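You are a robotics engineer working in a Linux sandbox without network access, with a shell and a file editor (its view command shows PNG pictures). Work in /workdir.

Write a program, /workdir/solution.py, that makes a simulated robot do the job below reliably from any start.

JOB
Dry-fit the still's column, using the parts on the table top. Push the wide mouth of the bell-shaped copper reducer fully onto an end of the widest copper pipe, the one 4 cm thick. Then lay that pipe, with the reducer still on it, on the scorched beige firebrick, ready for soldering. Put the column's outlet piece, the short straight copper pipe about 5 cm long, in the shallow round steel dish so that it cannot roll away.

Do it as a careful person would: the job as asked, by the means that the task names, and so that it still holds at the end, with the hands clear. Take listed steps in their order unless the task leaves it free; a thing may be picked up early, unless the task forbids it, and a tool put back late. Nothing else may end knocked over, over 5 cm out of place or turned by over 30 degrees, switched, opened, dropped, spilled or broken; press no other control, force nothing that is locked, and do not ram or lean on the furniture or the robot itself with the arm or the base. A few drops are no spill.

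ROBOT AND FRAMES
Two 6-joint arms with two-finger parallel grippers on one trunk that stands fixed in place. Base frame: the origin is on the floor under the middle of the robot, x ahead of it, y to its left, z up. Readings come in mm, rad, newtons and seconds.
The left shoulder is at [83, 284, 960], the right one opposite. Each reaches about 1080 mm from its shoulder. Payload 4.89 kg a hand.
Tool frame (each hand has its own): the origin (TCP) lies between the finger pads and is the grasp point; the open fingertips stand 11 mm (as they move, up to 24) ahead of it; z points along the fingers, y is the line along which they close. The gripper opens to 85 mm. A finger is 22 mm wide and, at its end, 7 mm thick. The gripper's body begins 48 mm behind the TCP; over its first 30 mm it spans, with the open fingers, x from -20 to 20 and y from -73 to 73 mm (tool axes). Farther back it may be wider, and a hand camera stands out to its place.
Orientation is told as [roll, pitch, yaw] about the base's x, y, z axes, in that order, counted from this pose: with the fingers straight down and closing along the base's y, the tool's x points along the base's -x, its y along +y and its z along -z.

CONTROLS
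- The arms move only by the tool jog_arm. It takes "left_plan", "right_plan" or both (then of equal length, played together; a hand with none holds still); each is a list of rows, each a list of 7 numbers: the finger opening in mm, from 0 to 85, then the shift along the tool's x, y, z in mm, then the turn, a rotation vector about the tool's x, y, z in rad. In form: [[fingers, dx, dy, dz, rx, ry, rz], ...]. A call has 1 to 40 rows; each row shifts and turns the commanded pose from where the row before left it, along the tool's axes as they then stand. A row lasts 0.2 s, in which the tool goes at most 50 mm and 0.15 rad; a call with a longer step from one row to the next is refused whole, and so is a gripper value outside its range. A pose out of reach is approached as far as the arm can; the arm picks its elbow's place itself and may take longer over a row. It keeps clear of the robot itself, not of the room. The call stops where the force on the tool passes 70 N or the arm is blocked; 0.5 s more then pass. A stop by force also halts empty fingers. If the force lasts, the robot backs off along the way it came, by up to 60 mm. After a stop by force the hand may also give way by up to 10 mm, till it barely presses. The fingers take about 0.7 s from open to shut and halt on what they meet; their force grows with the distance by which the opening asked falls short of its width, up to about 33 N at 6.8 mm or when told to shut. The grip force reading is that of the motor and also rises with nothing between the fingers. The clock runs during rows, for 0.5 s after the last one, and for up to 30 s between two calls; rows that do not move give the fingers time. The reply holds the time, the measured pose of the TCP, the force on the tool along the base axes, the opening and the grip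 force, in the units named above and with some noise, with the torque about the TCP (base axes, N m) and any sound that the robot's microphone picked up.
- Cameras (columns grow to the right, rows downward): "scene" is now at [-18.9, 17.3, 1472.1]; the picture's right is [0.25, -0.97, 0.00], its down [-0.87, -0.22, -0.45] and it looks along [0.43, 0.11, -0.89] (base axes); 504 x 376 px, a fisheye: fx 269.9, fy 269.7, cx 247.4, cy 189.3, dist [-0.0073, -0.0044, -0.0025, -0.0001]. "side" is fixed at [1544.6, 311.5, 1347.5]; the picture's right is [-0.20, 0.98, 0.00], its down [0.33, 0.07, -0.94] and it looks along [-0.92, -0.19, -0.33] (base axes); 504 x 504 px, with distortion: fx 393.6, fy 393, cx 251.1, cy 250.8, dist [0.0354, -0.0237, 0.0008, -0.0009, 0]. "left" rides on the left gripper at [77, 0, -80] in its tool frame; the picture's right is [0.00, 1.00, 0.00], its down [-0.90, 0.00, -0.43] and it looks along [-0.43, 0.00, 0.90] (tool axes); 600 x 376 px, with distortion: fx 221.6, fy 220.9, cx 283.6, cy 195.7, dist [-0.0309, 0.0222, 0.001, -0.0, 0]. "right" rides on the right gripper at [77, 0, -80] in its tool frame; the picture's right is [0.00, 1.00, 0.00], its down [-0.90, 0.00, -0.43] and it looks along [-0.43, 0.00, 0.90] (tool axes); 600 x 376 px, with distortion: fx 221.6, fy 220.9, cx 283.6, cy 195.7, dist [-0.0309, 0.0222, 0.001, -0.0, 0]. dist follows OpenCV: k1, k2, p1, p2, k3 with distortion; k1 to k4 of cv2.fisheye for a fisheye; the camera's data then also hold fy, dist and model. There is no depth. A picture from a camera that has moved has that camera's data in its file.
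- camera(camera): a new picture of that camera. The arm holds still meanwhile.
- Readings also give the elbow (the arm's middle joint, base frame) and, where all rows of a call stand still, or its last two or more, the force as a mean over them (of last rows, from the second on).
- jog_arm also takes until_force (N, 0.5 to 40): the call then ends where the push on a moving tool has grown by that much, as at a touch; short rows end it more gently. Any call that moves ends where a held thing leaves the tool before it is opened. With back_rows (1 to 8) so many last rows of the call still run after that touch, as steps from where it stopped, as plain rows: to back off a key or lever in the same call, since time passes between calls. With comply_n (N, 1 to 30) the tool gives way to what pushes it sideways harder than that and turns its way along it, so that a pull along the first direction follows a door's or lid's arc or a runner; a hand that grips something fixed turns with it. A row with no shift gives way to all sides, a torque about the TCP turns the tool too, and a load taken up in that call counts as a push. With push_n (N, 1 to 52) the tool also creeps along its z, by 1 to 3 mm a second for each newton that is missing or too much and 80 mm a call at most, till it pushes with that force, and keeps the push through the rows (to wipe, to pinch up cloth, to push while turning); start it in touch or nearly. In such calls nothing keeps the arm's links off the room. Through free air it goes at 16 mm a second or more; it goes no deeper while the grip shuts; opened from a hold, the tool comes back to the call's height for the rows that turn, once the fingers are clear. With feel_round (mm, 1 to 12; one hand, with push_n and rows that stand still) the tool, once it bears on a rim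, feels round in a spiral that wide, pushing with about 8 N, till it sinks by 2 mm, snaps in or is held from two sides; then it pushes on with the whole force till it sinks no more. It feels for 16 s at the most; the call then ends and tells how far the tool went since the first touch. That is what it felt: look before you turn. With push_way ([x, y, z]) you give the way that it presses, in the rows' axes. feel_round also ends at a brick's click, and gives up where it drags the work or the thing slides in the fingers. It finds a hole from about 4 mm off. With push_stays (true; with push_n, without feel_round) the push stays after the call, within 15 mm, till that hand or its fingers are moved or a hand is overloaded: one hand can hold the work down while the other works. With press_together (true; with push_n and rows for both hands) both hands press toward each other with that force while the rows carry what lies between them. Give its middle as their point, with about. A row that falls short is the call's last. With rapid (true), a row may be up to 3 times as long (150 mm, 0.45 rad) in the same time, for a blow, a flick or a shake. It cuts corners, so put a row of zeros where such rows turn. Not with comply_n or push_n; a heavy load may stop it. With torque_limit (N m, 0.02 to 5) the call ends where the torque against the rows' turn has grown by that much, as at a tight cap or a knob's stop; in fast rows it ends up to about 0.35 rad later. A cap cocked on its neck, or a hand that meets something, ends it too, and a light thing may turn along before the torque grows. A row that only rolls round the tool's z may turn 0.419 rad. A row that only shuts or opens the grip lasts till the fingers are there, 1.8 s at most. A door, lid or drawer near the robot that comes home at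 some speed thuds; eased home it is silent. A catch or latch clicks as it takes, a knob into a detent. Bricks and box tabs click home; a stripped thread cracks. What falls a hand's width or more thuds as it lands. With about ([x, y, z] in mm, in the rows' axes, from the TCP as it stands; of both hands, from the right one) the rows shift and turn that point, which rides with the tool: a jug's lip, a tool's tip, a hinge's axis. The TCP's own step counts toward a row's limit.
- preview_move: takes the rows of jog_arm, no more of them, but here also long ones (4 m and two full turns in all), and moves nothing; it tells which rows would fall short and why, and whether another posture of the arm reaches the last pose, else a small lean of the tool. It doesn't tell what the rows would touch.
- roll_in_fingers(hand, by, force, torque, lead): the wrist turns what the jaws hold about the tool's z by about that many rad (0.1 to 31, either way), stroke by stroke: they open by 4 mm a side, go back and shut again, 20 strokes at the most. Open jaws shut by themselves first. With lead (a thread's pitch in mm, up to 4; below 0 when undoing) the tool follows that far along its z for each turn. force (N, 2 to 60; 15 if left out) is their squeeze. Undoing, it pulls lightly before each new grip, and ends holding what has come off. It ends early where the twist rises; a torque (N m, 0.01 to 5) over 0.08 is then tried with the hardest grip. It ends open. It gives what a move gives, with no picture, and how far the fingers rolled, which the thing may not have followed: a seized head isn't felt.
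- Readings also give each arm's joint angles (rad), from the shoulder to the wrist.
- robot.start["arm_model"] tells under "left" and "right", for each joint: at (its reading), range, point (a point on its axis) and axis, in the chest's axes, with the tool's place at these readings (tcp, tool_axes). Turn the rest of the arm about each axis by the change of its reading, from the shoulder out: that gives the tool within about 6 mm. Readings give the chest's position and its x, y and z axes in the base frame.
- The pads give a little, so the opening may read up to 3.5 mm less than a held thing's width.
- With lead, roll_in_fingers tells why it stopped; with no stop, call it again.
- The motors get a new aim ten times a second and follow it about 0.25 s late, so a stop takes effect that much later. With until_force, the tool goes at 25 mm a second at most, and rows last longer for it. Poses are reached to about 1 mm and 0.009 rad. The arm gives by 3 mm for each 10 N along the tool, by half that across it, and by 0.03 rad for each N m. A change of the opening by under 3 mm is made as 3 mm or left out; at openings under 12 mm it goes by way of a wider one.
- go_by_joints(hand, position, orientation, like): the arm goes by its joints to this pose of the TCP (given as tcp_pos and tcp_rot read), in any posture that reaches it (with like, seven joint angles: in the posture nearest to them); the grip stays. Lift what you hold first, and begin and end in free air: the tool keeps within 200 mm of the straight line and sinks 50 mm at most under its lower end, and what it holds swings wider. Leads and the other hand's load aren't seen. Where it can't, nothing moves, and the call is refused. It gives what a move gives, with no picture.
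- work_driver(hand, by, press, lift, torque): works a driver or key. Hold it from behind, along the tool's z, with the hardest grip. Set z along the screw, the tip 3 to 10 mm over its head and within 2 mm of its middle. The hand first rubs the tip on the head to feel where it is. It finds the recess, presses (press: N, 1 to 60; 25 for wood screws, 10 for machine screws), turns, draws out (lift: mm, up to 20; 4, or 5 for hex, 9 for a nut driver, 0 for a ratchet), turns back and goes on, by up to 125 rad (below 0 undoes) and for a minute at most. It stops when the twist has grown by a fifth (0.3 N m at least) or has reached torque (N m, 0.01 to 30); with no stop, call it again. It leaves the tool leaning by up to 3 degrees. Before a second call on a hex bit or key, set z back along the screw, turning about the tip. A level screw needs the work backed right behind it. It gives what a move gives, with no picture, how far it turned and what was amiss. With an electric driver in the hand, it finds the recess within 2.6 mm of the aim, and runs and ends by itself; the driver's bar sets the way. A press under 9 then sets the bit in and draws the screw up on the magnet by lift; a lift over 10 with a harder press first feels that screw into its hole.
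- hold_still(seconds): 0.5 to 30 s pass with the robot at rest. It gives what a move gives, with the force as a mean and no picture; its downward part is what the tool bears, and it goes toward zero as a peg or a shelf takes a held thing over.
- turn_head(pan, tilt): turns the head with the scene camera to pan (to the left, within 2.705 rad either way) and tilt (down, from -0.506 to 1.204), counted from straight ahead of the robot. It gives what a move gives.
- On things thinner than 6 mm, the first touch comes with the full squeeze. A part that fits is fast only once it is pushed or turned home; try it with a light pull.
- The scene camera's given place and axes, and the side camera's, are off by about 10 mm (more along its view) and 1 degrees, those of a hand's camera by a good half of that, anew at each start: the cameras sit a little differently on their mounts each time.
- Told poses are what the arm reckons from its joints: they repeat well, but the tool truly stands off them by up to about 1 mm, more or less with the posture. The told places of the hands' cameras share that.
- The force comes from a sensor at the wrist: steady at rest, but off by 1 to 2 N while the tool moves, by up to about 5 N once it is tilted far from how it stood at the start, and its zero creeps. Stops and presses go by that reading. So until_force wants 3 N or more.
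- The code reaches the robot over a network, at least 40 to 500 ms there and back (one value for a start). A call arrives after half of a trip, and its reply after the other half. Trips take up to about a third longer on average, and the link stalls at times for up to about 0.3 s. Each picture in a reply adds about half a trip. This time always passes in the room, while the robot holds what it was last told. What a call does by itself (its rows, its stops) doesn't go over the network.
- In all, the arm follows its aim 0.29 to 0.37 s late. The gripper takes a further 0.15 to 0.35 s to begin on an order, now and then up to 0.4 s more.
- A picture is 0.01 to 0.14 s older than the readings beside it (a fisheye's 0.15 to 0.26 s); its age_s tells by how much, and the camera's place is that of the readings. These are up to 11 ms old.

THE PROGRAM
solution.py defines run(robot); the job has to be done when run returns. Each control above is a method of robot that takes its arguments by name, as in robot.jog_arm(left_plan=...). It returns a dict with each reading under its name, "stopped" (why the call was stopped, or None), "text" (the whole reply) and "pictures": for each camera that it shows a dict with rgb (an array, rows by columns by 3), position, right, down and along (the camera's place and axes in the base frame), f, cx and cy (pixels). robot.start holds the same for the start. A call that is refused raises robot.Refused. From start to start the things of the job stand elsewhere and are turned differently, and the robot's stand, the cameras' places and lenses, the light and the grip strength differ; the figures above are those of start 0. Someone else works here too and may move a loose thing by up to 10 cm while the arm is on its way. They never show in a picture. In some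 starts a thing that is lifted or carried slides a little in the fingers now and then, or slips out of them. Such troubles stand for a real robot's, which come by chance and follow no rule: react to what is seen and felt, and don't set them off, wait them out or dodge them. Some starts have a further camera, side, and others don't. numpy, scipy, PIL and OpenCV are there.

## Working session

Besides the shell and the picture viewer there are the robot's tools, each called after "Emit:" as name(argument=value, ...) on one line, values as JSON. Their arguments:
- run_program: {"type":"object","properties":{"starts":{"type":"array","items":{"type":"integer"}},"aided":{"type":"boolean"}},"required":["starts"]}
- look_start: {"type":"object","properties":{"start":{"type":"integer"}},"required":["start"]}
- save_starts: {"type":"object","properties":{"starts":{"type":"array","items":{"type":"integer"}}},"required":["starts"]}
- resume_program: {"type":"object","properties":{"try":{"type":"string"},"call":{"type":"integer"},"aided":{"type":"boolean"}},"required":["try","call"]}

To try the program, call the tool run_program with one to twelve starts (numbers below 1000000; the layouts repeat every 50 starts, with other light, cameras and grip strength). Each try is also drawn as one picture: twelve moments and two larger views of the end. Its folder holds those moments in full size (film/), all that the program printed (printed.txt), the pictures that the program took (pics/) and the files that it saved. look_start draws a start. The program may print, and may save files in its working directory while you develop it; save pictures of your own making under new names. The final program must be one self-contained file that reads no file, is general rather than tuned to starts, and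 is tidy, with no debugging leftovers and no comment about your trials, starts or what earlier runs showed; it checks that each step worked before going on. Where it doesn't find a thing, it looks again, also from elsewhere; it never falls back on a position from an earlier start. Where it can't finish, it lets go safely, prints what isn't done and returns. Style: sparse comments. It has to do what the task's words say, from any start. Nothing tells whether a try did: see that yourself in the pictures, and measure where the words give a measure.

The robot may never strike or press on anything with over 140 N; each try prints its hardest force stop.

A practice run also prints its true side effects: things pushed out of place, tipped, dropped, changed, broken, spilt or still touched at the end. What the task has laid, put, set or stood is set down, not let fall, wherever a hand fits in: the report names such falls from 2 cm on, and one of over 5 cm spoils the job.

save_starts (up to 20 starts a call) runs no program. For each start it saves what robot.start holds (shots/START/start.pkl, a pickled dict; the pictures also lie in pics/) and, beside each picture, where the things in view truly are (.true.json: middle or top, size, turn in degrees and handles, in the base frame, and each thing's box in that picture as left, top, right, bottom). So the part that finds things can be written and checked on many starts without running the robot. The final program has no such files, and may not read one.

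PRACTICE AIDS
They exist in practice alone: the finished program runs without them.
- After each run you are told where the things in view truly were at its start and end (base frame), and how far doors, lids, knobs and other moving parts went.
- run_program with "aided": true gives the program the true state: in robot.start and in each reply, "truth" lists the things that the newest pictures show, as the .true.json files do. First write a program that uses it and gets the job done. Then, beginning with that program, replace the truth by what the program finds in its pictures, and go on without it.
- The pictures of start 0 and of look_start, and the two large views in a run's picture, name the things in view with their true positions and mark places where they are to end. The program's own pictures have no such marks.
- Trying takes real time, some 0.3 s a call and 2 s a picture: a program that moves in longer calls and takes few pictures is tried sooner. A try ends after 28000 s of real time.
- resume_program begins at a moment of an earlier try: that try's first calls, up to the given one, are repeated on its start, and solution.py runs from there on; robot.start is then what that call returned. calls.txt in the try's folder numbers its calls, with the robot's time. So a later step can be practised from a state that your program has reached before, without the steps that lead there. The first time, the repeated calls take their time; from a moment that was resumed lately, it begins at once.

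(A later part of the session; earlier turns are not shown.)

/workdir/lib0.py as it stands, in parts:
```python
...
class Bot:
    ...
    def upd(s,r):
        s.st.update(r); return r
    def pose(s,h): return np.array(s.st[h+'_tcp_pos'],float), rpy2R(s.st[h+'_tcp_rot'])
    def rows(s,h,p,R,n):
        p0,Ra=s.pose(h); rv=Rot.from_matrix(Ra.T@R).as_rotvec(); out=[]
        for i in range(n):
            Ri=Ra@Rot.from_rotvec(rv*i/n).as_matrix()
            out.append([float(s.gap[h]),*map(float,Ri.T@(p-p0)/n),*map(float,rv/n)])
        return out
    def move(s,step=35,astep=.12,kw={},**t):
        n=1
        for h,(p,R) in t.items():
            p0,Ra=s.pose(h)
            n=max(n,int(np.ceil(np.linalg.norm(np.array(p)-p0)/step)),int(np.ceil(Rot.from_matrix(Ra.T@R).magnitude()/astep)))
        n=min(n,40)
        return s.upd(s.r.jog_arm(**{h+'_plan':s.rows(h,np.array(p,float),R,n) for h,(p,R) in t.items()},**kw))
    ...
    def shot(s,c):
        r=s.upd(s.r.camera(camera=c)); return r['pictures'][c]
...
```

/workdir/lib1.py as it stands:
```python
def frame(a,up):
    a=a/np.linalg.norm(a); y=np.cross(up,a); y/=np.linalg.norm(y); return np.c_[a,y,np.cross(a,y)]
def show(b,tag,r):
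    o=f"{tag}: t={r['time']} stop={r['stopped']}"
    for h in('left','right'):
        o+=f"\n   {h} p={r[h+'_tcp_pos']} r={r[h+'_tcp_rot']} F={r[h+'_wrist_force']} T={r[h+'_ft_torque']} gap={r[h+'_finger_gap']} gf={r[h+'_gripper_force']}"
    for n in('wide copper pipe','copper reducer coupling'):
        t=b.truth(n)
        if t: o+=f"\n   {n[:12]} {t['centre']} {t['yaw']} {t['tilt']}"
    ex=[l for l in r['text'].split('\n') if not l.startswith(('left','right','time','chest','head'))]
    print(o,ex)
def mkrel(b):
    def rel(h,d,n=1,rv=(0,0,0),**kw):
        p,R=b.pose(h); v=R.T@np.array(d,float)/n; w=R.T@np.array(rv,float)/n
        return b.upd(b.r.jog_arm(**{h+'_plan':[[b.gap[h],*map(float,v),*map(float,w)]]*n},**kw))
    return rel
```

```bash
cd /workdir; cat > ex5.py <<'E'
def run(robot):
    b=Bot(robot); b.gap={'left':0,'right':0}; rel=mkrel(b)
    b.shot('left')
    r=rel('left',[0,-4,0.5]); show(b,'base',r)
    p0,Ra=b.pose('left')
    for dx,dz,rx,rz in [(0,2,0,0),(2,-2,0,0),(-3,2.5,0,0),(0,-5,0,0),(2,2,.05,0),(-2,2,0,.05),(5,3,0,0)]:
        r=b.move(left=(p0+[dx,0,dz],Rot.from_rotvec([rx,0,rz]).as_matrix()@Ra))
        p,R=b.pose('left')
        r=b.upd(robot.jog_arm(left_plan=[[0,0,0,0,0,0,0]]*10,push_n=9,feel_round=7,push_way=[float(x) for x in R.T@[0,-1,0]])); show(b,f'off {dx},{dz},{rx},{rz}',r)
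        p,R=b.pose('left')
        r=rel('left',[0,p0[1]-p[1]+6,0],8); show(b,'back',r)
        r=b.move(left=(p0,Ra))
E
cat lib0.py lib1.py ex5.py > solution.py; cat > pp.py <<'E'
import sys,re
t=open(sys.argv[1]+'/printed.txt').read()
for blk in re.split(r'\n(?=\S)',t):
    L=blk.split('\n')
    if len(L)<3: print(blk[:200]); continue
    f=lambda l:' '.join(re.findall(r'(?:p|F|T)=\[[^\]]*\]',l)).replace(', ',',')
    print((L[0][:140]+' | L '+f(L[1])+' | R '+f(L[2])+' | '+' '.join(x.strip()[12:].replace(', ',',').replace('[]','') for x in L[3:])).replace('stop=None','').replace('.0,',',').replace('.0]',']'))
E
```

```text
(no output)
```

Emit:
resume_program(try="runs/004_start2", call=34, aided=true)

```text
start 2: the program ran to its end; ended at 193 s after 30 calls; force stops 0; side effects: column pipe is still touched; reducer is still touched; picture: runs/007_start2/film.png
truly, at the start (base frame, mm): wide copper pipe middle [703.0, -13.0, 911.0], turned -94.0 degrees; firebrick top [600.0, -380.0, 922.0], turned 90.0 degrees; short copper pipe middle [864.0, 230.0, 898.0], turned -5.0 degrees; steel parts dish middle [573.0, 447.0, 912.0], turned 98.0 degrees; first bend of the large copper sheet middle [728.0, -150.0, 890.0], turned to -0.0 degrees (shut 0.0, open 45.0); firebrick middle [600.0, -380.0, 906.0], turned 90.0 degrees; medium copper pipe middle [626.0, 242.0, 901.0], turned -23.0 degrees; second bend of the large copper sheet middle [728.0, -93.0, 890.0], turned to -0.0 degrees (shut 0.0, open 45.0); third bend of the large copper sheet middle [728.0, -36.0, 890.0], turned to 0.0 degrees (shut 0.0, open 45.0); 29 cm thin copper pipe middle [688.0, 204.0, 898.0], turned -22.0 degrees; fourth bend of the large copper sheet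 middle [728.0, 21.0, 890.0], turned to -0.0 degrees (shut 0.0, open 45.0); seventh bend of the large copper sheet middle [728.0, 247.0, 890.0], turned to 0.0 degrees (shut 0.0, open 45.0); eighth bend of the large copper sheet middle [728.0, 304.0, 890.0], turned to -0.0 degrees (shut 0.0, open 45.0); large copper sheet middle [728.0, 191.0, 890.0], turned 90.0 degrees; ninth bend of the large copper sheet middle [728.0, 361.0, 890.0], turned to -0.0 degrees (shut 0.0, open 45.0); copper reducer coupling middle [774.0, 64.0, 911.0], turned -109.0 degrees
truly, at the end (base frame, mm): wide copper pipe middle [651.0, -152.0, 969.0], turned 0.0 degrees; firebrick top [600.0, -380.0, 922.0], turned 90.0 degrees; short copper pipe middle [864.0, 230.0, 898.0], turned -5.0 degrees; steel parts dish middle [573.0, 447.0, 912.0], turned 98.0 degrees; copper reducer coupling middle [651.0, 40.0, 969.0], turned 1.0 degrees; fourth bend of the large copper sheet middle [728.0, 21.0, 890.0], turned to -0.0 degrees (shut 0.0, open 45.0); first bend of the large copper sheet middle [728.0, -150.0, 890.0], turned to -0.0 degrees (shut 0.0, open 45.0); fifth bend of the large copper sheet middle [728.0, 77.0, 890.0], turned to -0.0 degrees (shut 0.0, open 45.0); third bend of the large copper sheet middle [728.0, -36.0, 890.0], turned to 0.0 degrees (shut 0.0, open 45.0); second bend of the large copper sheet middle [728.0, -93.0, 890.0], turned to -0.0 degrees (shut 0.0, open 45.0); sixth bend of the large copper sheet middle [728.0, 134.0, 890.0], turned to 0.0 degrees (shut 0.0, open 45.0); 29 cm thin copper pipe middle [688.0, 204.0, 898.0], turned -22.0 degrees; large copper sheet middle [728.0, 191.0, 890.0], turned 90.0 degrees; medium copper pipe middle [626.0, 242.0, 901.0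], turned -23.0 degrees; firebrick middle [600.0, -380.0, 906.0], turned 90.0 degrees; seventh bend of the large copper sheet middle [728.0, 247.0, 890.0], turned to 0.0 degrees (shut 0.0, open 45.0)
truly, parts that move: first bend of the large copper sheet turns from 0 (shut) to 45 (open) degrees: -0 at the start, -0 to -0 on the way, -0 at the end; second bend of the large copper sheet turns from 0 (shut) to 45 (open) degrees: -0 at the start, -0 to -0 on the way, -0 at the end; third bend of the large copper sheet turns from 0 (shut) to 45 (open) degrees: 0 at the start, 0 to 0 on the way, 0 at the end; fourth bend of the large copper sheet turns from 0 (shut) to 45 (open) degrees: -0 at the start, -0 to -0 on the way, -0 at the end; seventh bend of the large copper sheet turns from 0 (shut) to 45 (open) degrees: 0 at the start, 0 to 0 on the way, 0 at the end; eighth bend of the large copper sheet turns from 0 (shut) to 45 (open) degrees: -0 at the start, -0 to -0 on the way, -0 at the end; ninth bend of the large copper sheet turns from 0 (shut) to 45 (open) degrees: -0 at the start, -0 to -0 on the way, -0 at the end; fifth bend of the large copper sheet turns from 0 (shut) to 45 (open) degrees: -0 at the start, -0 to -0 on the way, -0 at the end
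 976.1] r=[0.003, -0.257, 1.571] F=[-0.4, 0.6, -4.2] T=[-0.09, -0.07, -0.01] gap=40.3 gf=27.8
   wide copper  [651.0, -151.0, 970.0] 0.0 84
   copper reduc [646.0, 44.0, 965.0] 0.0 90 []
off 2,2,0.05,0: t=146.2 stop=None
   left p=[646.8, 18.3, 971.8] r=[0.037, -0.236, 1.573] F=[3.2, 8.7, -0.1] T=[-0.16, 0.17, 0.24] gap=43.9 gf=28.6
   right p=[650.0, -152.9, 974.9] r=[0.007, -0.244, 1.576] F=[-2.5, -7.7, -5.9] T=[-0.33, -0.02, 0.18] gap=40.3 gf=28.0
   wide copper  [650.0, -154.0, 968.0] 1.0 82
   copper reduc [647.0, 34.0, 973.0] 1.0 87 ['the left tool went since the first touch: [-5.3, -1.4, 0.4]']
back: t=148.5 stop=None
   left p=[645.2, 27.8, 970.7] r=[0.037, -0.234, 1.566] F=[0.7, 0.4, -2.1] T=[-0.05, 0.12, 0.05] gap=43.9 gf=28.1
   right p=[650.7, -150.0, 976.0] r=[0.003, -0.257, 1.571] F=[-0.8, 0.2, -4.0] T=[-0.04, -0.12, -0.03] gap=40.3 gf=28.0
   wide copper  [651.0, -151.0, 969.0] 0.0 82
   copper reduc [646.0, 44.0, 971.0] 0.0 87 []
off -2,2,0,0.05: t=168.1 stop=None
   left p=[644.6, 17.5, 973.0] r=[0.028, -0.18, 1.62] F=[0.7, 8.4, -0.5] T=[-0.18, 0.11, -0.1] gap=43.9 gf=28.9
   right p=[650.7, -153.0, 975.5] r=[0.003, -0.251, 1.576] F=[-1.3, -8.0, -5.2] T=[-0.1, -0.17, 0.17] gap=40.3 gf=27.4
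   wide copper  [651.0, -154.0, 968.0] 0.0 81
   copper reduc [644.0, 34.0, 973.0] 3.0 90 ['the left tool went since the first touch: [-3.6, -1.9, 2.2]']
back: t=170.4 stop=None
   left p=[644.4, 28.7, 972.9] r=[0.026, -0.18, 1.623] F=[0.5, 0.6, -1.7] T=[-0.06, 0.08, 0.04] gap=43.9 gf=28.7
   right p=[650.6, -150.0, 975.9] r=[0.004, -0.257, 1.57] F=[-1.0, 0.6, -4.3] T=[-0.07, -0.15, -0.03] gap=40.3 gf=27.7
   wide copper  [651.0, -151.0, 969.0] 0.0 80
   copper reduc [644.0, 45.0, 973.0] 3.0 90 []
off 5,3,0,0: t=190.0 stop=None
   left p=[653.8, 16.6, 976.7] r=[0.033, -0.131, 1.534] F=[0.2, 9.1, -2.8] T=[-0.2, 0.06, -0.13] gap=43.9 gf=28.5
   right p=[651.1, -152.6, 977.4] r=[0.004, -0.257, 1.572] F=[-0.9, -7.5, -1.4] T=[0.04, -0.1, 0.04] gap=40.3 gf=28.3
   wide copper  [651.0, -154.0, 970.0] 0.0 80
   copper reduc [655.0, 33.0, 976.0] -2.0 93 ['the left tool went since the first touch: [-1.4, -3.9, 4.8]']
back: t=192.4 stop=None
   left p=[653.5, 28.6, 978.1] r=[0.033, -0.131, 1.534] F=[0.6, 0.7, -1.4] T=[-0.09, 0.11, -0.01] gap=43.9 gf=28.2
   right p=[650.5, -150.1, 976.5] r=[0.003, -0.251, 1.571] F=[-0.8, 0.5, -2.6] T=[-0.29, -0.12, -0.03] gap=40.3 gf=27.5
   wide copper  [651.0, -152.0, 969.0] 0.0 80
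   copper reduc [654.0, 45.0, 977.0] -2.0 93 []
```

```bash
cd /workdir; python3 pp.py $(ls -d runs/* | tail -1) | head -50
```

```text
base: t=39.6  | L p=[650,25,969.2] F=[0.2,0,-1.7] T=[0.01,0.08,0.01] | R p=[650.8,-150.2,975.8] F=[0.1,1.1,-4.3] T=[-0.14,0.01,0] |  [651,-150,971] 0.0 91  [650,41,969] 0.0 90 
off 0,2,0,0: t=58.3  | L p=[646.3,19.3,970.8] F=[1.7,8.5,-0.8] T=[-0.15,0.12,0.16] | R p=[650.7,-152.8,975.5] F=[-1.2,-7.7,-5.4] T=[-0.25,-0.03,0.08] |  [651,-153,970] 0.0 90  [647,35,971] 0.0 90 ['the left tool went since the first touch: [-4.2,-0.9,-0.1]']
back: t=60.7  | L p=[646,27.8,970.1] F=[0.7,0.1,-1.9] T=[-0.01,0.13,0.03] | R p=[650.8,-150.2,976.1] F=[-0.3,0.8,-3.5] T=[-0.15,-0.05,-0.01] |  [651,-150,971] 0.0 90  [646,44,970] 0.0 90 
off 2,-2,0,0: t=80.3  | L p=[648.2,19.1,966.7] F=[0.8,8.4,-1.2] T=[-0.07,0.03,0.04] | R p=[650.6,-153.1,975.8] F=[-0.8,-7.6,-4.7] T=[-0.17,-0.02,0.05] |  [651,-153,970] 0.0 88  [649,35,967] 0.0 90 ['the left tool went since the first touch: [-3.8,-1.1,0.3]']
back: t=82.6  | L p=[647.5,28,967] F=[0.3,0.3,-1.6] T=[-0.03,0.07,0.02] | R p=[650.6,-149.9,976.3] F=[-0.7,0.7,-3.8] T=[-0.11,-0.11,-0.01] |  [651,-150,971] 0.0 88  [648,44,967] 0.0 90 
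off -3,2.5,0,0: t=102.2  | L p=[641.8,19,973.1] F=[5.7,8.8,-0.5] T=[-0.04,0,0.31] | R p=[649.1,-152.7,975] F=[-6.1,-8.5,-4.6] T=[-0.18,-0.04,0.74] |  [649,-153,969] 1.0 86  [642,35,973] 1.0 90 ['the left tool went since the first touch: [-5.1,-0.8,1.2]']
back: t=104.6  | L p=[639.5,27.8,972.2] F=[0.6,0.3,-1.9] T=[-0.03,0.11,0.04] | R p=[650.6,-150,976.1] F=[-0.2,-0.7,-3.9] T=[0.1,-0.04,0] |  [651,-151,970] 0.0 86  [640,44,972] 0.0 90 
off 0,-5,0,0: t=124.2  | L p=[646.9,18.7,965.4] F=[4.2,7.8,0.3] T=[-0.11,0.11,0.23] | R p=[649.5,-152.7,974.8] F=[-3.9,-7.6,-5.1] T=[-0.3,-0.03,0.41] |  [649,-154,968] 1.0 85  [647,35,965] 0.0 90 ['the left tool went since the first touch: [-4,-1.1,1.4]']
back: t=126.5  | L p=[645.1,28.1,965] F=[0.4,0.6,-2] T=[-0.06,0.06,0.01] | R p=[650.7,-150,976.1] F=[-0.4,0.6,-4.2] T=[-0.09,-0.07,-0.01] |  [651,-151,970] 0.0 84  [646,44,965] 0.0 90 
off 2,2,0.05,0: t=146.2  | L p=[646.8,18.3,971.8] F=[3.2,8.7,-0.1] T=[-0.16,0.17,0.24] | R p=[650,-152.9,974.9] F=[-2.5,-7.7,-5.9] T=[-0.33,-0.02,0.18] |  [650,-154,968] 1.0 82  [647,34,973] 1.0 87 ['the left tool went since the first touch: [-5.3,-1.4,0.4]']
back: t=148.5  | L p=[645.2,27.8,970.7] F=[0.7,0.4,-2.1] T=[-0.05,0.12,0.05] | R p=[650.7,-150,976] F=[-0.8,0.2,-4] T=[-0.04,-0.12,-0.03] |  [651,-151,969] 0.0 82  [646,44,971] 0.0 87 
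off -2,2,0,0.05: t=168.1  | L p=[644.6,17.5,973] F=[0.7,8.4,-0.5] T=[-0.18,0.11,-0.1] | R p=[650.7,-153,975.5] F=[-1.3,-8,-5.2] T=[-0.1,-0.17,0.17] |  [651,-154,968] 0.0 81  [644,34,973] 3.0 90 ['the left tool went since the first touch: [-3.6,-1.9,2.2]']
back: t=170.4  | L p=[644.4,28.7,972.9] F=[0.5,0.6,-1.7] T=[-0.06,0.08,0.04] | R p=[650.6,-150,975.9] F=[-1,0.6,-4.3] T=[-0.07,-0.15,-0.03] |  [651,-151,969] 0.0 80  [644,45,973] 3.0 90 
off 5,3,0,0: t=190.0  | L p=[653.8,16.6,976.7] F=[0.2,9.1,-2.8] T=[-0.2,0.06,-0.13] | R p=[651.1,-152.6,977.4] F=[-0.9,-7.5,-1.4] T=[0.04,-0.1,0.04] |  [651,-154,970] 0.0 80  [655,33,976] -2.0 93 ['the left tool went since the first touch: [-1.4,-3.9,4.8]']
back: t=192.4  | L p=[653.5,28.6,978.1] F=[0.6,0.7,-1.4] T=[-0.09,0.11,-0.01] | R p=[650.5,-150.1,976.5] F=[-0.8,0.5,-2.6] T=[-0.29,-0.12,-0.03] |  [651,-152,969] 0.0 80  [654,45,977] -2.0 93  
```

```bash
cd /workdir; cat >> lib1.py <<'E'
def path(b,h,poses,step=2.,astep=.03,**kw):
    p0,Ra=b.pose(h); rows=[]
    for p,R in poses:
        rv=Rot.from_matrix(Ra.T@R).as_rotvec(); n=max(1,int(np.ceil(np.linalg.norm(p-p0)/step)),int(np.ceil(np.linalg.norm(rv)/astep)))
        for i in range(n):
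            Ri=Ra@Rot.from_rotvec(rv*i/n).as_matrix()
            rows.append([float(b.gap[h]),*map(float,Ri.T@(p-p0)/n),*map(float,rv/n)])
        p0,Ra=p,R
    return b.upd(b.r.jog_arm(**{h+'_plan':rows},**kw))
E
cat > ex6.py <<'E'
def run(robot):
    b=Bot(robot); b.gap={'left':0,'right':0}; rel=mkrel(b)
    b.shot('left')
    p0,Ra=b.pose('left')
    u=np.array([0,1.,0]); Z=np.array([0,0,1.]); X=np.array([1.,0,0])
    oL=np.array([17.2,0.2,-3.8])
    M0=p0+Ra@oL; E=M0+[0.4,-7.5,0.2]
    def pose(h,off,th,d,e):
        Q=Rot.from_rotvec(np.cross(-u,h)*th).as_matrix(); m=Q@-u; hp=Q@h
        M=E+off-20.65*h+m*d+(20.65-e)*hp
        R=Q@Ra
        return M-R@oL,R
    T=np.radians(16)
    for h,offs in ((X,[(0,0),(0,3),(0,-3),(2,2),(-2,-2),(-2,4)]),(Z,[(0,0),(2,0),(-2,0),(0,3),(2,-3),(-3,2)])):
      for dx,dz in offs:
        off=np.array([dx,0,dz],float)
        path(b,'left',[pose(h,off,T,-4,5)],step=8,astep=.1)
        r=path(b,'left',[pose(h,off,T,12,5)],step=1,until_force=3)
        p,R=b.pose('left'); d=-4+(p-pose(h,off,T,-4,5)[0])@(Rot.from_rotvec(np.cross(-u,h)*T).as_matrix()@-u)
        show(b,f'h {h} off {dx},{dz} touch d={d:.1f}',r)
        d-=1
        r=path(b,'left',[pose(h,off,T,d-.5,5),pose(h,off,T,d,-2.5)],step=1.5); show(b,'  hook',r)
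        r=path(b,'left',[pose(h,off,T*.75,d+5,-2.5),pose(h,off,T*.3,d+6,-2),pose(h,off,0,d+8,0)],step=1.5); show(b,'  in',r)
        r=path(b,'left',[pose(h,off*0,0,d+10,0)],step=1.5); show(b,'  level',r)
        r=path(b,'left',[pose(h,off*0,0,-6,0)],step=3)
E
cat lib0.py lib1.py ex6.py > solution.py; cat > pp.py <<'E'
import sys,re
t=open(sys.argv[1]+'/printed.txt').read()
for blk in re.split(r'\n(?!   (?:left|right|wide|copper))',t):
    L=blk.split('\n')
    if len(L)<3: print(blk[:200]); continue
    f=lambda l:' '.join(re.findall(r'(?:F)=\[[^\]]*\]',l)).replace(', ',',')
    print((re.sub(r't=.*','',L[0])[:140]+' | L '+f(L[1])+' | '+' '.join(x.strip()[12:].replace(', ',',').replace('[]','') for x in L[3:])).replace('stop=None','').replace('.0,',',').replace('.0]',']')[:130])
E
```

```text
(no output)
```

Emit:
resume_program(try="runs/004_start2", call=34, aided=true)

```text
start 2: the program ran to its end; ended at 214 s after 73 calls; force stops 0; side effects: column pipe is still touched; reducer is still touched; picture: runs/008_start2/film.png
truly, at the start (base frame, mm): wide copper pipe middle [703.0, -13.0, 911.0], turned -94.0 degrees; firebrick top [600.0, -380.0, 922.0], turned 90.0 degrees; short copper pipe middle [864.0, 230.0, 898.0], turned -5.0 degrees; steel parts dish middle [573.0, 447.0, 912.0], turned 98.0 degrees; first bend of the large copper sheet middle [728.0, -150.0, 890.0], turned to -0.0 degrees (shut 0.0, open 45.0); firebrick middle [600.0, -380.0, 906.0], turned 90.0 degrees; medium copper pipe middle [626.0, 242.0, 901.0], turned -23.0 degrees; second bend of the large copper sheet middle [728.0, -93.0, 890.0], turned to -0.0 degrees (shut 0.0, open 45.0); third bend of the large copper sheet middle [728.0,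 -36.0, 890.0], turned to 0.0 degrees (shut 0.0, open 45.0); 29 cm thin copper pipe middle [688.0, 204.0, 898.0], turned -22.0 degrees; fourth bend of the large copper sheet middle [728.0, 21.0, 890.0], turned to -0.0 degrees (shut 0.0, open 45.0); seventh bend of the large copper sheet middle [728.0, 247.0, 890.0], turned to 0.0 degrees (shut 0.0, open 45.0); eighth bend of the large copper sheet middle [728.0, 304.0, 890.0], turned to -0.0 degrees (shut 0.0, open 45.0); large copper sheet middle [728.0, 191.0, 890.0], turned 90.0 degrees; ninth bend of the large copper sheet middle [728.0, 361.0, 890.0], turned to -0.0 degrees (shut 0.0, open 45.0); copper reducer coupling middle [774.0, 64.0, 911.0], turned -109.0 degrees
truly, at the end (base frame, mm): wide copper pipe middle [652.0, -156.0, 969.0], turned 1.0 degrees; firebrick top [600.0, -380.0, 922.0], turned 90.0 degrees; short copper pipe middle [864.0, 230.0, 898.0], turned -5.0 degrees; steel parts dish middle [573.0, 447.0, 912.0], turned 98.0 degrees; copper reducer coupling middle [651.0, 42.0, 964.0], turned 0.0 degrees; fourth bend of the large copper sheet middle [728.0, 21.0, 890.0], turned to -0.0 degrees (shut 0.0, open 45.0); first bend of the large copper sheet middle [728.0, -150.0, 890.0], turned to -0.0 degrees (shut 0.0, open 45.0); fifth bend of the large copper sheet middle [728.0, 77.0, 890.0], turned to -0.0 degrees (shut 0.0, open 45.0); third bend of the large copper sheet middle [728.0, -36.0, 890.0], turned to 0.0 degrees (shut 0.0, open 45.0); second bend of the large copper sheet middle [728.0, -93.0, 890.0], turned to -0.0 degrees (shut 0.0, open 45.0); sixth bend of the large copper sheet middle [728.0, 134.0, 890.0], turned to 0.0 degrees (shut 0.0, open 45.0); 29 cm thin copper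 pipe middle [688.0, 204.0, 898.0], turned -22.0 degrees; large copper sheet middle [728.0, 191.0, 890.0], turned 90.0 degrees; medium copper pipe middle [626.0, 242.0, 901.0], turned -23.0 degrees; firebrick middle [600.0, -380.0, 906.0], turned 90.0 degrees; seventh bend of the large copper sheet middle [728.0, 247.0, 890.0], turned to 0.0 degrees (shut 0.0, open 45.0)
truly, parts that move: first bend of the large copper sheet turns from 0 (shut) to 45 (open) degrees: -0 at the start, -0 to -0 on the way, -0 at the end; second bend of the large copper sheet turns from 0 (shut) to 45 (open) degrees: -0 at the start, -0 to -0 on the way, -0 at the end; third bend of the large copper sheet turns from 0 (shut) to 45 (open) degrees: 0 at the start, 0 to 0 on the way, 0 at the end; fourth bend of the large copper sheet turns from 0 (shut) to 45 (open) degrees: -0 at the start, -0 to -0 on the way, -0 at the end; seventh bend of the large copper sheet turns from 0 (shut) to 45 (open) degrees: 0 at the start, 0 to 0 on the way, 0 at the end; eighth bend of the large copper sheet turns from 0 (shut) to 45 (open) degrees: -0 at the start, -0 to -0 on the way, -0 at the end; ninth bend of the large copper sheet turns from 0 (shut) to 45 (open) degrees: -0 at the start, -0 to -0 on the way, -0 at the end; fifth bend of the large copper sheet turns from 0 (shut) to 45 (open) degrees: -0 at the start, -0 to -0 on the way, -0 at the end
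duc [653.0, 33.0, 959.0] 0.0 114 []
  in: t=194.1 stop=None
   left p=[653.7, 6.3, 966.9] r=[0.01, -0.18, 1.573] F=[-2.9, 14.1, 0.3] T=[-0.26, 0.39, -0.1] gap=43.9 gf=28.9
   right p=[652.7, -159.6, 975.3] r=[0.0, -0.244, 1.564] F=[1.6, -13.2, -6.0] T=[-0.19, -0.54, -0.41] gap=40.3 gf=27.5
   wide copper  [653.0, -160.0, 969.0] -1.0 89
   copper reduc [654.0, 24.0, 965.0] 0.0 102 []
  level: t=195.8 stop=None
   left p=[652.0, 4.2, 967.5] r=[0.008, -0.187, 1.579] F=[0.0, 20.9, -1.4] T=[-0.1, 0.34, 0.11] gap=43.9 gf=28.3
   right p=[652.4, -161.6, 975.7] r=[0.002, -0.244, 1.569] F=[-1.0, -20.3, -3.9] T=[-0.15, -0.42, -0.14] gap=40.3 gf=28.0
   wide copper  [652.0, -162.0, 969.0] 0.0 89
   copper reduc [652.0, 22.0, 966.0] 1.0 102 []
h [0. 0. 1.] off -3,2 touch d=9.8: t=203.5 stop=stopped in row 16 (left hand): the force on the tool changed by as much as was asked; the commanded pose now lies on the row's line, as far along as the tool got
   left p=[647.4, 15.8, 962.7] r=[0.009, 0.101, 1.572] F=[-0.3, 0.0, -0.5] T=[-0.02, -0.01, 0.0] gap=43.9 gf=28.7
   right p=[651.8, -155.3, 975.8] r=[0.002, -0.26, 1.579] F=[-1.0, 0.4, -4.1] T=[-0.06, -0.13, -0.03] gap=40.3 gf=28.2
   wide copper  [652.0, -156.0, 969.0] 0.0 87
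   copper reduc [648.0, 32.0, 956.0] 0.0 117 ["stopped in row 16 (left hand): the force on the tool changed by as much as was asked; the commanded pose now lies on the row's line, as far along as the tool got"]
  hook: t=205.9 stop=None
   left p=[647.7, 18.2, 969.0] r=[0.009, 0.099, 1.572] F=[0.4, 0.1, -2.6] T=[0.01, 0.01, 0.01] gap=43.9 gf=29.3
   right p=[651.6, -155.2, 976.2] r=[0.002, -0.267, 1.583] F=[-1.8, 0.1, -2.2] T=[0.2, -0.15, 0.05] gap=40.3 gf=27.8
   wide copper  [652.0, -156.0, 970.0] 1.0 86
   copper reduc [648.0, 35.0, 962.0] 0.0 117 []
  in: t=209.2 stop=None
   left p=[648.3, 8.8, 972.2] r=[0.003, -0.183, 1.583] F=[0.8, 12.2, 0.0] T=[-0.25, 0.06, 0.0] gap=43.9 gf=28.9
   right p=[651.5, -158.8, 974.6] r=[0.005, -0.248, 1.583] F=[-1.5, -11.4, -5.3] T=[-0.2, -0.12, 0.15] gap=40.3 gf=27.7
   wide copper  [651.0, -160.0, 968.0] 1.0 86
   copper reduc [649.0, 26.0, 970.0] 1.0 101 []
  level: t=211.0 stop=None
   left p=[650.8, 3.8, 968.7] r=[0.004, -0.185, 1.572] F=[-0.3, 14.6, -1.2] T=[-0.21, 0.02, -0.03] gap=43.9 gf=27.8
   right p=[652.2, -159.7, 975.3] r=[0.003, -0.252, 1.576] F=[-0.4, -13.6, -4.2] T=[-0.14, -0.11, -0.08] gap=40.3 gf=28.0
   wide copper  [652.0, -161.0, 968.0] 0.0 86
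   copper reduc [651.0, 23.0, 965.0] 0.0 112 []
```

```bash
cd /workdir; python3 pp.py $(ls -d runs/* | tail -1) | head -60
```

```text
h [1. 0. 0.] off 0,0 touch d=6.6:  | L F=[0.5,1.2,-1.5] |  [651,-151,971] 0.0 91  [638,35,968] 16.0 90 ["stopped in row 13 (left h
  hook:  | L F=[-2.3,-0.8,-1.6] |  [651,-151,971] -1.0 91  [644,38,969] 17.0 90 
  in:  | L F=[-0.3,-0.2,-1.7] |  [651,-151,971] 0.0 91  [652,24,968] 0.0 90 
  level:  | L F=[0.4,0,-1.9] |  [651,-151,971] 0.0 91  [651,23,969] 0.0 90 
h [1. 0. 0.] off 0,3 touch d=4.9:  | L F=[0.1,-0.1,-2] |  [651,-151,971] 0.0 90  [637,36,972] 16.0 90 ["stopped in row 12 (left ha
  hook:  | L F=[-1.2,-0.6,-3] |  [652,-151,971] -1.0 90  [644,40,971] 16.0 90 
  in:  | L F=[0.3,0.2,-2.4] |  [651,-151,971] 0.0 90  [651,26,972] 1.0 90 
  level:  | L F=[1,0.8,-0.7] |  [651,-151,970] 0.0 90  [651,24,970] 0.0 90 
h [1. 0. 0.] off 0,-3 touch d=4.7:  | L F=[0.5,0.2,-1.4] |  [652,-151,970] 0.0 91  [638,37,965] 16.0 90 ["stopped in row 11 (left 
  hook:  | L F=[-2.1,0.7,-1] |  [652,-152,970] -1.0 91  [644,40,966] 16.0 90 
  in:  | L F=[-0.3,14.4,-2.3] |  [652,-156,971] -1.0 91  [653,31,965] 1.0 93 
  level:  | L F=[2,23.3,-2.2] |  [652,-160,971] -1.0 90  [652,28,968] 1.0 94 
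h [1. 0. 0.] off 2,2 touch d=9.2:  | L F=[0,2.6,-2.4] |  [651,-152,971] 0.0 89  [641,33,970] 17.0 94 ["stopped in row 17 (left han
  hook:  | L F=[-3.3,0,-2.2] |  [652,-152,971] -1.0 89  [646,35,971] 16.0 94 
  in:  | L F=[-0.9,6.6,-2] |  [652,-154,970] -1.0 90  [654,25,969] 1.0 94 
  level:  | L F=[1.9,11.4,-1.6] |  [651,-156,970] 0.0 90  [652,22,968] 0.0 94 
h [1. 0. 0.] off -2,-2 touch d=8.5:  | L F=[-0.7,2.3,-0.6] |  [652,-153,970] -1.0 90  [637,33,966] 16.0 94 ["stopped in row 15 (le
  hook:  | L F=[-1.3,1.4,-0.7] |  [652,-154,970] -1.0 90  [642,36,966] 16.0 93 
  in:  | L F=[2.9,1.4,-0.7] |  [651,-153,970] 0.0 91  [650,22,967] 1.0 93 
  level:  | L F=[2,1.8,-1.5] |  [651,-154,970] 0.0 91  [651,21,967] 0.0 93 
h [1. 0. 0.] off -2,4 touch d=6.0:  | L F=[-0.1,0.6,-1.5] |  [652,-154,970] 0.0 90  [636,36,972] 17.0 93 ["stopped in row 14 (left
  hook:  | L F=[0,0.7,-2] |  [652,-154,970] 0.0 90  [642,39,972] 17.0 93 
  in:  | L F=[2,14.3,-2.4] |  [652,-159,970] 0.0 91  [650,30,971] 0.0 93 
  level:  | L F=[1.6,23.6,-2.2] |  [652,-162,970] 0.0 92  [651,26,969] 0.0 92 
h [0. 0. 1.] off 0,0 touch d=11.4:  | L F=[1,0.5,-1.2] |  [652,-155,970] 0.0 91  [652,30,955] 0.0 108 ["stopped in row 16 (left ha
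  hook:  | L F=[1.6,-0.8,-2.3] |  [652,-155,971] 0.0 89  [651,34,963] 0.0 108 
  in:  | L F=[2.1,3.8,-1.2] |  [651,-156,969] 0.0 89  [651,20,970] 0.0 93 
  level:  | L F=[1.9,3.3,0.2] |  [652,-156,969] 0.0 90  [652,18,968] 0.0 93 
h [0. 0. 1.] off 2,0 touch d=10.6:  | L F=[-1.5,0.7,-0.5] |  [652,-156,970] 0.0 90  [654,31,956] 0.0 108 
  hook:  | L F=[-0.2,0,-2.5] |  [652,-155,970] 0.0 89  [653,34,963] 0.0 108 
  in:  | L F=[-0.5,4.5,0] |  [652,-156,969] -1.0 89  [653,21,969] 0.0 93 
  level:  | L F=[0.9,2.6,-0.3] |  [651,-156,969] 0.0 90  [652,19,969] 0.0 93 
h [0. 0. 1.] off -2,0 touch d=9.5:  | L F=[0.6,0.2,-0.6] |  [651,-155,970] 0.0 90  [649,32,954] 0.0 108 ["stopped in row 16 (left 
  hook:  | L F=[1.4,0.4,-2] |  [651,-156,970] 0.0 88  [649,35,963] 0.0 108 
  in:  | L F=[2.7,2.4,0] |  [651,-156,969] 1.0 89  [649,23,969] 0.0 93 
  level:  | L F=[0.4,1.8,0.4] |  [651,-156,969] 0.0 90  [651,20,968] 0.0 93 
h [0. 0. 1.] off 0,3 touch d=11.9:  | L F=[0.8,1,-0.3] |  [651,-156,970] 0.0 90  [651,29,958] 0.0 109 
  hook:  | L F=[0.2,0.6,-2.2] |  [651,-156,970] 0.0 87  [651,32,967] 0.0 109 
  in:  | L F=[1.4,13.5,0.2] |  [652,-160,968] 0.0 87  [651,24,971] 0.0 98 
  level:  | L F=[1.5,19.8,0.1] |  [652,-162,968] 0.0 88  [652,21,968] 0.0 97 
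h [0. 0. 1.] off 2,-3 touch d=11.7:  | L F=[0,0.5,-0.5] |  [652,-156,969] 0.0 89  [653,30,953] 0.0 113 
  hook:  | L F=[-0.4,0.9,-1.7] |  [652,-156,970] 0.0 88  [653,33,959] 0.0 114 
  in:  | L F=[-2.9,14.1,0.3] |  [653,-160,969] -1.0 89  [654,24,965] 0.0 102 
  level:  | L F=[0,20.9,-1.4] |  [652,-162,969] 0.0 89  [652,22,966] 1.0 102 
h [0. 0. 1.] off -3,2 touch d=9.8:  | L F=[-0.3,0,-0.5] |  [652,-156,969] 0.0 87  [648,32,956] 0.0 117 ["stopped in row 16 (left h
  hook:  | L F=[0.4,0.1,-2.6] |  [652,-156,970] 1.0 86  [648,35,962] 0.0 117 
  in:  | L F=[0.8,12.2,0] |  [651,-160,968] 1.0 86  [649,26,970] 1.0 101 
  level:  | L F=[-0.3,14.6,-1.2] |  [652,-161,968] 0.0 86  [651,23,965] 0.0 112 
```

```bash
cd /workdir; cat > ex7.py <<'E'
def run(robot):
    b=Bot(robot); b.gap={'left':0,'right':0}; rel=mkrel(b)
    b.shot('left')
    p0,Ra=b.pose('left')
    u=np.array([0,1.,0]); Z=np.array([0,0,1.]); X=np.array([1.,0,0])
    oL=np.array([17.2,0.2,-3.8])
    M0=p0+Ra@oL; E=M0+[0.4,-7.5,0.2]
    def pose(h,off,th,d,e):
        Q=Rot.from_rotvec(np.cross(-u,h)*th).as_matrix(); m=Q@-u; hp=Q@h
        M=E+off-20.65*h+m*d+(20.65-e)*hp
        R=Q@Ra
        return M-R@oL,R
    def push(shift,turn,n,still,F):
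        p,R=b.pose('left'); v=R.T@shift/n; w=R.T@turn/n
        rows=[[0,*map(float,v),*map(float,w)]]*n+[[0]*7]*still
        r=b.upd(robot.jog_arm(left_plan=rows,push_n=F,push_way=[float(x) for x in R.T@-u],about=[float(x) for x in oL]))
        p,R=b.pose('left'); return r,(E-p-R@oL)@u
    T=np.radians(16); h=X
    for dx,dz in [(0,0),(0,3),(0,-3),(2,2),(-2,-2),(-2,4),(2,-4),(0,5),(0,-5),(3,0),(-3,0)]:
        off=np.array([dx,0,dz],float)
        path(b,'left',[pose(h,off,T,-1,5)],step=8,astep=.1)
        r,d=push(0*h,0*h,1,5,4); show(b,f'off {dx},{dz} touch d={d:.1f}',r)
        r,d=push(8.5*h,0*h,12,4,4); show(b,f'  hook d={d:.1f}',r)
        r,d=push(-2.5*h,-np.cross(-u,h)*T,14,4,5); show(b,f'  in d={d:.1f}',r)
        if d>8: r=path(b,'left',[pose(h,off*0,0,d,0)],step=1.5)
        r=path(b,'left',[pose(h,off*0,0,-6,0)],step=3)
E
cat lib0.py lib1.py ex7.py > solution.py
```

```text
(no output)
```

Emit:
resume_program(try="runs/004_start2", call=34, aided=true)

```text
start 2: the program ran to its end; ended at 194 s after 63 calls; force stops 0; side effects: column pipe is still touched; reducer is still touched; picture: runs/009_start2/film.png
truly, at the start (base frame, mm): wide copper pipe middle [703.0, -13.0, 911.0], turned -94.0 degrees; firebrick top [600.0, -380.0, 922.0], turned 90.0 degrees; short copper pipe middle [864.0, 230.0, 898.0], turned -5.0 degrees; steel parts dish middle [573.0, 447.0, 912.0], turned 98.0 degrees; first bend of the large copper sheet middle [728.0, -150.0, 890.0], turned to -0.0 degrees (shut 0.0, open 45.0); firebrick middle [600.0, -380.0, 906.0], turned 90.0 degrees; medium copper pipe middle [626.0, 242.0, 901.0], turned -23.0 degrees; second bend of the large copper sheet middle [728.0, -93.0, 890.0], turned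 to -0.0 degrees (shut 0.0, open 45.0); third bend of the large copper sheet middle [728.0, -36.0, 890.0], turned to 0.0 degrees (shut 0.0, open 45.0); 29 cm thin copper pipe middle [688.0, 204.0, 898.0], turned -22.0 degrees; fourth bend of the large copper sheet middle [728.0, 21.0, 890.0], turned to -0.0 degrees (shut 0.0, open 45.0); seventh bend of the large copper sheet middle [728.0, 247.0, 890.0], turned to 0.0 degrees (shut 0.0, open 45.0); eighth bend of the large copper sheet middle [728.0, 304.0, 890.0], turned to -0.0 degrees (shut 0.0, open 45.0); large copper sheet middle [728.0, 191.0, 890.0], turned 90.0 degrees; ninth bend of the large copper sheet middle [728.0, 361.0, 890.0], turned to -0.0 degrees (shut 0.0, open 45.0); copper reducer coupling middle [774.0, 64.0, 911.0], turned -109.0 degrees
truly, at the end (base frame, mm): wide copper pipe middle [651.0, -150.0, 971.0], turned 0.0 degrees; firebrick top [600.0, -380.0, 922.0], turned 90.0 degrees; short copper pipe middle [864.0, 230.0, 898.0], turned -5.0 degrees; steel parts dish middle [573.0, 447.0, 912.0], turned 98.0 degrees; copper reducer coupling middle [651.0, 43.0, 969.0], turned 0.0 degrees; fourth bend of the large copper sheet middle [728.0, 21.0, 890.0], turned to -0.0 degrees (shut 0.0, open 45.0); first bend of the large copper sheet middle [728.0, -150.0, 890.0], turned to -0.0 degrees (shut 0.0, open 45.0); fifth bend of the large copper sheet middle [728.0, 77.0, 890.0], turned to -0.0 degrees (shut 0.0, open 45.0); third bend of the large copper sheet middle [728.0, -36.0, 890.0], turned to 0.0 degrees (shut 0.0, open 45.0); second bend of the large copper sheet middle [728.0, -93.0, 890.0], turned to -0.0 degrees (shut 0.0, open 45.0); sixth bend of the large copper sheet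 middle [728.0, 134.0, 890.0], turned to 0.0 degrees (shut 0.0, open 45.0); 29 cm thin copper pipe middle [688.0, 204.0, 898.0], turned -22.0 degrees; large copper sheet middle [728.0, 191.0, 890.0], turned 90.0 degrees; medium copper pipe middle [626.0, 242.0, 901.0], turned -23.0 degrees; firebrick middle [600.0, -380.0, 906.0], turned 90.0 degrees; seventh bend of the large copper sheet middle [728.0, 247.0, 890.0], turned to 0.0 degrees (shut 0.0, open 45.0)
truly, parts that move: first bend of the large copper sheet turns from 0 (shut) to 45 (open) degrees: -0 at the start, -0 to -0 on the way, -0 at the end; second bend of the large copper sheet turns from 0 (shut) to 45 (open) degrees: -0 at the start, -0 to -0 on the way, -0 at the end; third bend of the large copper sheet turns from 0 (shut) to 45 (open) degrees: 0 at the start, 0 to 0 on the way, 0 at the end; fourth bend of the large copper sheet turns from 0 (shut) to 45 (open) degrees: -0 at the start, -0 to -0 on the way, -0 at the end; seventh bend of the large copper sheet turns from 0 (shut) to 45 (open) degrees: 0 at the start, 0 to 0 on the way, 0 at the end; eighth bend of the large copper sheet turns from 0 (shut) to 45 (open) degrees: -0 at the start, -0 to -0 on the way, -0 at the end; ninth bend of the large copper sheet turns from 0 (shut) to 45 (open) degrees: -0 at the start, -0 to -0 on the way, -0 at the end; fifth bend of the large copper sheet turns from 0 (shut) to 45 (open) degrees: -0 at the start, -0 to -0 on the way, -0 at the end
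one
   left p=[649.9, 21.7, 962.9] r=[0.005, -0.173, 1.569] F=[-0.2, 5.0, -1.1] T=[-0.18, 0.14, -0.05] gap=43.9 gf=28.4
   right p=[651.3, -150.9, 975.6] r=[0.003, -0.251, 1.569] F=[-0.2, -4.5, -4.3] T=[-0.1, -0.16, -0.14] gap=40.3 gf=27.6
   wide copper  [651.0, -151.0, 970.0] 0.0 91
   copper reduc [650.0, 38.0, 963.0] 0.0 90 []
off 3,0 touch d=-0.6: t=169.7 stop=None
   left p=[643.8, 21.9, 969.4] r=[0.004, -0.183, 1.852] F=[0.1, 1.7, -2.2] T=[-0.07, 0.08, 0.05] gap=43.9 gf=28.4
   right p=[651.0, -149.9, 976.1] r=[0.002, -0.258, 1.573] F=[-0.9, -0.6, -3.7] T=[0.01, -0.15, -0.06] gap=40.3 gf=27.8
   wide copper  [651.0, -150.0, 971.0] 0.0 91
   copper reduc [640.0, 37.0, 969.0] 16.0 90 []
  hook d=3.7: t=173.7 stop=None
   left p=[650.9, 17.6, 968.6] r=[0.003, -0.182, 1.845] F=[-5.6, 3.9, -2.6] T=[-0.02, -0.1, -0.21] gap=43.9 gf=28.8
   right p=[652.5, -151.1, 976.3] r=[0.0, -0.257, 1.548] F=[5.1, -2.7, -2.4] T=[-0.03, 0.03, -0.73] gap=40.3 gf=27.6
   wide copper  [653.0, -151.0, 971.0] -2.0 91
   copper reduc [647.0, 33.0, 969.0] 16.0 90 []
  in d=12.7: t=178.0 stop=None
   left p=[651.7, 9.2, 968.8] r=[0.002, -0.182, 1.574] F=[-0.8, 1.2, -2.3] T=[-0.15, 0.1, 0.01] gap=43.9 gf=28.8
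   right p=[650.9, -150.1, 975.9] r=[0.002, -0.257, 1.567] F=[0.8, 0.5, -3.7] T=[0.0, -0.08, -0.2] gap=40.3 gf=28.0
   wide copper  [651.0, -150.0, 971.0] 0.0 91
   copper reduc [652.0, 25.0, 969.0] 0.0 90 []
off -3,0 touch d=-0.5: t=184.3 stop=None
   left p=[636.6, 21.8, 968.7] r=[0.002, -0.182, 1.848] F=[0.6, 0.9, -1.6] T=[-0.1, 0.13, 0.02] gap=43.9 gf=29.2
   right p=[650.8, -150.1, 975.7] r=[0.004, -0.255, 1.572] F=[-0.6, 0.3, -4.2] T=[-0.03, -0.09, -0.03] gap=40.3 gf=28.0
   wide copper  [651.0, -150.0, 971.0] 0.0 91
   copper reduc [633.0, 37.0, 969.0] 16.0 90 []
  hook d=2.2: t=188.3 stop=None
   left p=[644.9, 19.1, 968.8] r=[0.004, -0.182, 1.848] F=[-1.1, 4.3, -1.4] T=[-0.15, 0.08, 0.04] gap=43.9 gf=28.8
   right p=[651.2, -150.9, 975.8] r=[0.002, -0.255, 1.566] F=[1.3, -3.0, -4.6] T=[-0.05, -0.03, -0.25] gap=40.3 gf=27.7
   wide copper  [651.0, -151.0, 971.0] -1.0 91
   copper reduc [641.0, 35.0, 969.0] 16.0 90 []
  in d=1.0: t=192.7 stop=None
   left p=[648.3, 20.9, 968.8] r=[0.002, -0.178, 1.578] F=[0.4, 5.6, -1.7] T=[-0.22, 0.09, 0.05] gap=43.9 gf=28.8
   right p=[650.8, -151.3, 975.8] r=[0.004, -0.257, 1.571] F=[-0.4, -4.4, -3.8] T=[0.0, -0.07, -0.09] gap=40.3 gf=27.8
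   wide copper  [651.0, -151.0, 971.0] 0.0 91
   copper reduc [649.0, 37.0, 969.0] 1.0 90 []
```

```bash
cd /workdir; python3 pp.py $(ls -d runs/* | tail -1) | head -60
```

```text
off 0,0 touch d=1.3:  | L F=[0.4,1.1,-2] |  [651,-150,971] 0.0 91  [636,35,969] 16.0 90 
  hook d=3.2:  | L F=[-2.9,3.7,-0.9] |  [652,-151,971] -1.0 91  [644,33,968] 16.0 90 
  in d=13.5:  | L F=[1.4,0.1,-1.5] |  [650,-150,971] 0.0 91  [649,24,968] 0.0 90 
off 0,3 touch d=0.1:  | L F=[0.1,2.6,-2.9] |  [651,-150,972] 0.0 91  [636,36,971] 16.0 90 
  hook d=3.1:  | L F=[-3.5,3.3,-1.8] |  [652,-151,971] -1.0 90  [644,33,970] 16.0 90 
  in d=14.6:  | L F=[1.1,0.6,-2.1] |  [650,-150,971] 0.0 90  [649,23,971] 0.0 90 
off 0,-3 touch d=-1.4:  | L F=[-0.5,2.7,-0.4] |  [651,-150,971] 0.0 91  [636,38,965] 16.0 90 
  hook d=1.2:  | L F=[-3.2,3.3,0.1] |  [652,-151,971] -1.0 92  [644,36,965] 16.0 90 
  in d=13.2:  | L F=[1.6,0.9,-1.5] |  [650,-150,971] 0.0 92  [649,25,965] 0.0 90 
off 2,2 touch d=-0.4:  | L F=[0.2,1.2,-2.3] |  [651,-150,971] 0.0 91  [637,37,970] 16.0 90 
  hook d=3.6:  | L F=[-4.2,3.1,-2.8] |  [652,-151,972] -1.0 91  [646,33,970] 16.0 90 
  in d=14.9:  | L F=[0.5,0.6,-2.2] |  [651,-150,971] 0.0 91  [650,23,970] 0.0 90 
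off -2,-2 touch d=-0.2:  | L F=[0.3,1,-1.4] |  [651,-150,971] 0.0 91  [633,37,966] 16.0 90 
  hook d=2.7:  | L F=[-1.2,2.7,-0.5] |  [651,-150,971] 0.0 92  [642,34,966] 16.0 90 
  in d=10.2:  | L F=[2.3,1.4,-0.8] |  [650,-150,971] 1.0 92  [648,28,966] 1.0 90 
off -2,4 touch d=-0.5:  | L F=[-0.1,2.8,-2.5] |  [651,-150,971] 0.0 91  [633,37,972] 17.0 90 
  hook d=1.3:  | L F=[-0.3,2.7,-2.9] |  [651,-150,971] 0.0 90  [641,35,971] 17.0 90 
  in d=0.8:  | L F=[0.5,5.1,-3.6] |  [651,-151,971] 0.0 90  [649,37,972] 1.0 90 
off 2,-4 touch d=-4.3:  | L F=[0.5,3.9,-2.4] |  [651,-151,971] 0.0 90  [638,41,965] 16.0 90 
  hook d=-4.3:  | L F=[-5.1,4.3,-1.3] |  [653,-151,971] -1.0 91  [645,41,964] 16.0 90 
  in d=0.3:  | L F=[1,4,-1.4] |  [651,-151,971] 0.0 90  [652,38,964] 0.0 90 
off 0,5 touch d=-0.6:  | L F=[0.4,2.9,-2.5] |  [651,-150,971] 0.0 90  [635,37,973] 16.0 90 
  hook d=1.5:  | L F=[-2.2,2.9,-2.8] |  [652,-151,971] -1.0 90  [643,35,972] 16.0 90 
  in d=11.0:  | L F=[2.4,1,-2.2] |  [651,-150,971] 0.0 89  [649,27,972] 0.0 90 
off 0,-5 touch d=-2.2:  | L F=[-0.4,4.1,-1.6] |  [651,-151,970] 0.0 91  [635,39,963] 16.0 90 
  hook d=-3.3:  | L F=[-3.7,5,0] |  [652,-152,970] -1.0 92  [643,40,962] 16.0 90 
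  in d=0.2:  | L F=[-0.2,5,-1.1] |  [651,-151,970] 0.0 91  [650,38,963] 0.0 90 
off 3,0 touch d=-0.6:  | L F=[0.1,1.7,-2.2] |  [651,-150,971] 0.0 91  [640,37,969] 16.0 90 
  hook d=3.7:  | L F=[-5.6,3.9,-2.6] |  [653,-151,971] -2.0 91  [647,33,969] 16.0 90 
  in d=12.7:  | L F=[-0.8,1.2,-2.3] |  [651,-150,971] 0.0 91  [652,25,969] 0.0 90 
off -3,0 touch d=-0.5:  | L F=[0.6,0.9,-1.6] |  [651,-150,971] 0.0 91  [633,37,969] 16.0 90 
  hook d=2.2:  | L F=[-1.1,4.3,-1.4] |  [651,-151,971] -1.0 91  [641,35,969] 16.0 90 
  in d=1.0:  | L F=[0.4,5.6,-1.7] |  [651,-151,971] 0.0 91  [649,37,969] 1.0 90 
```

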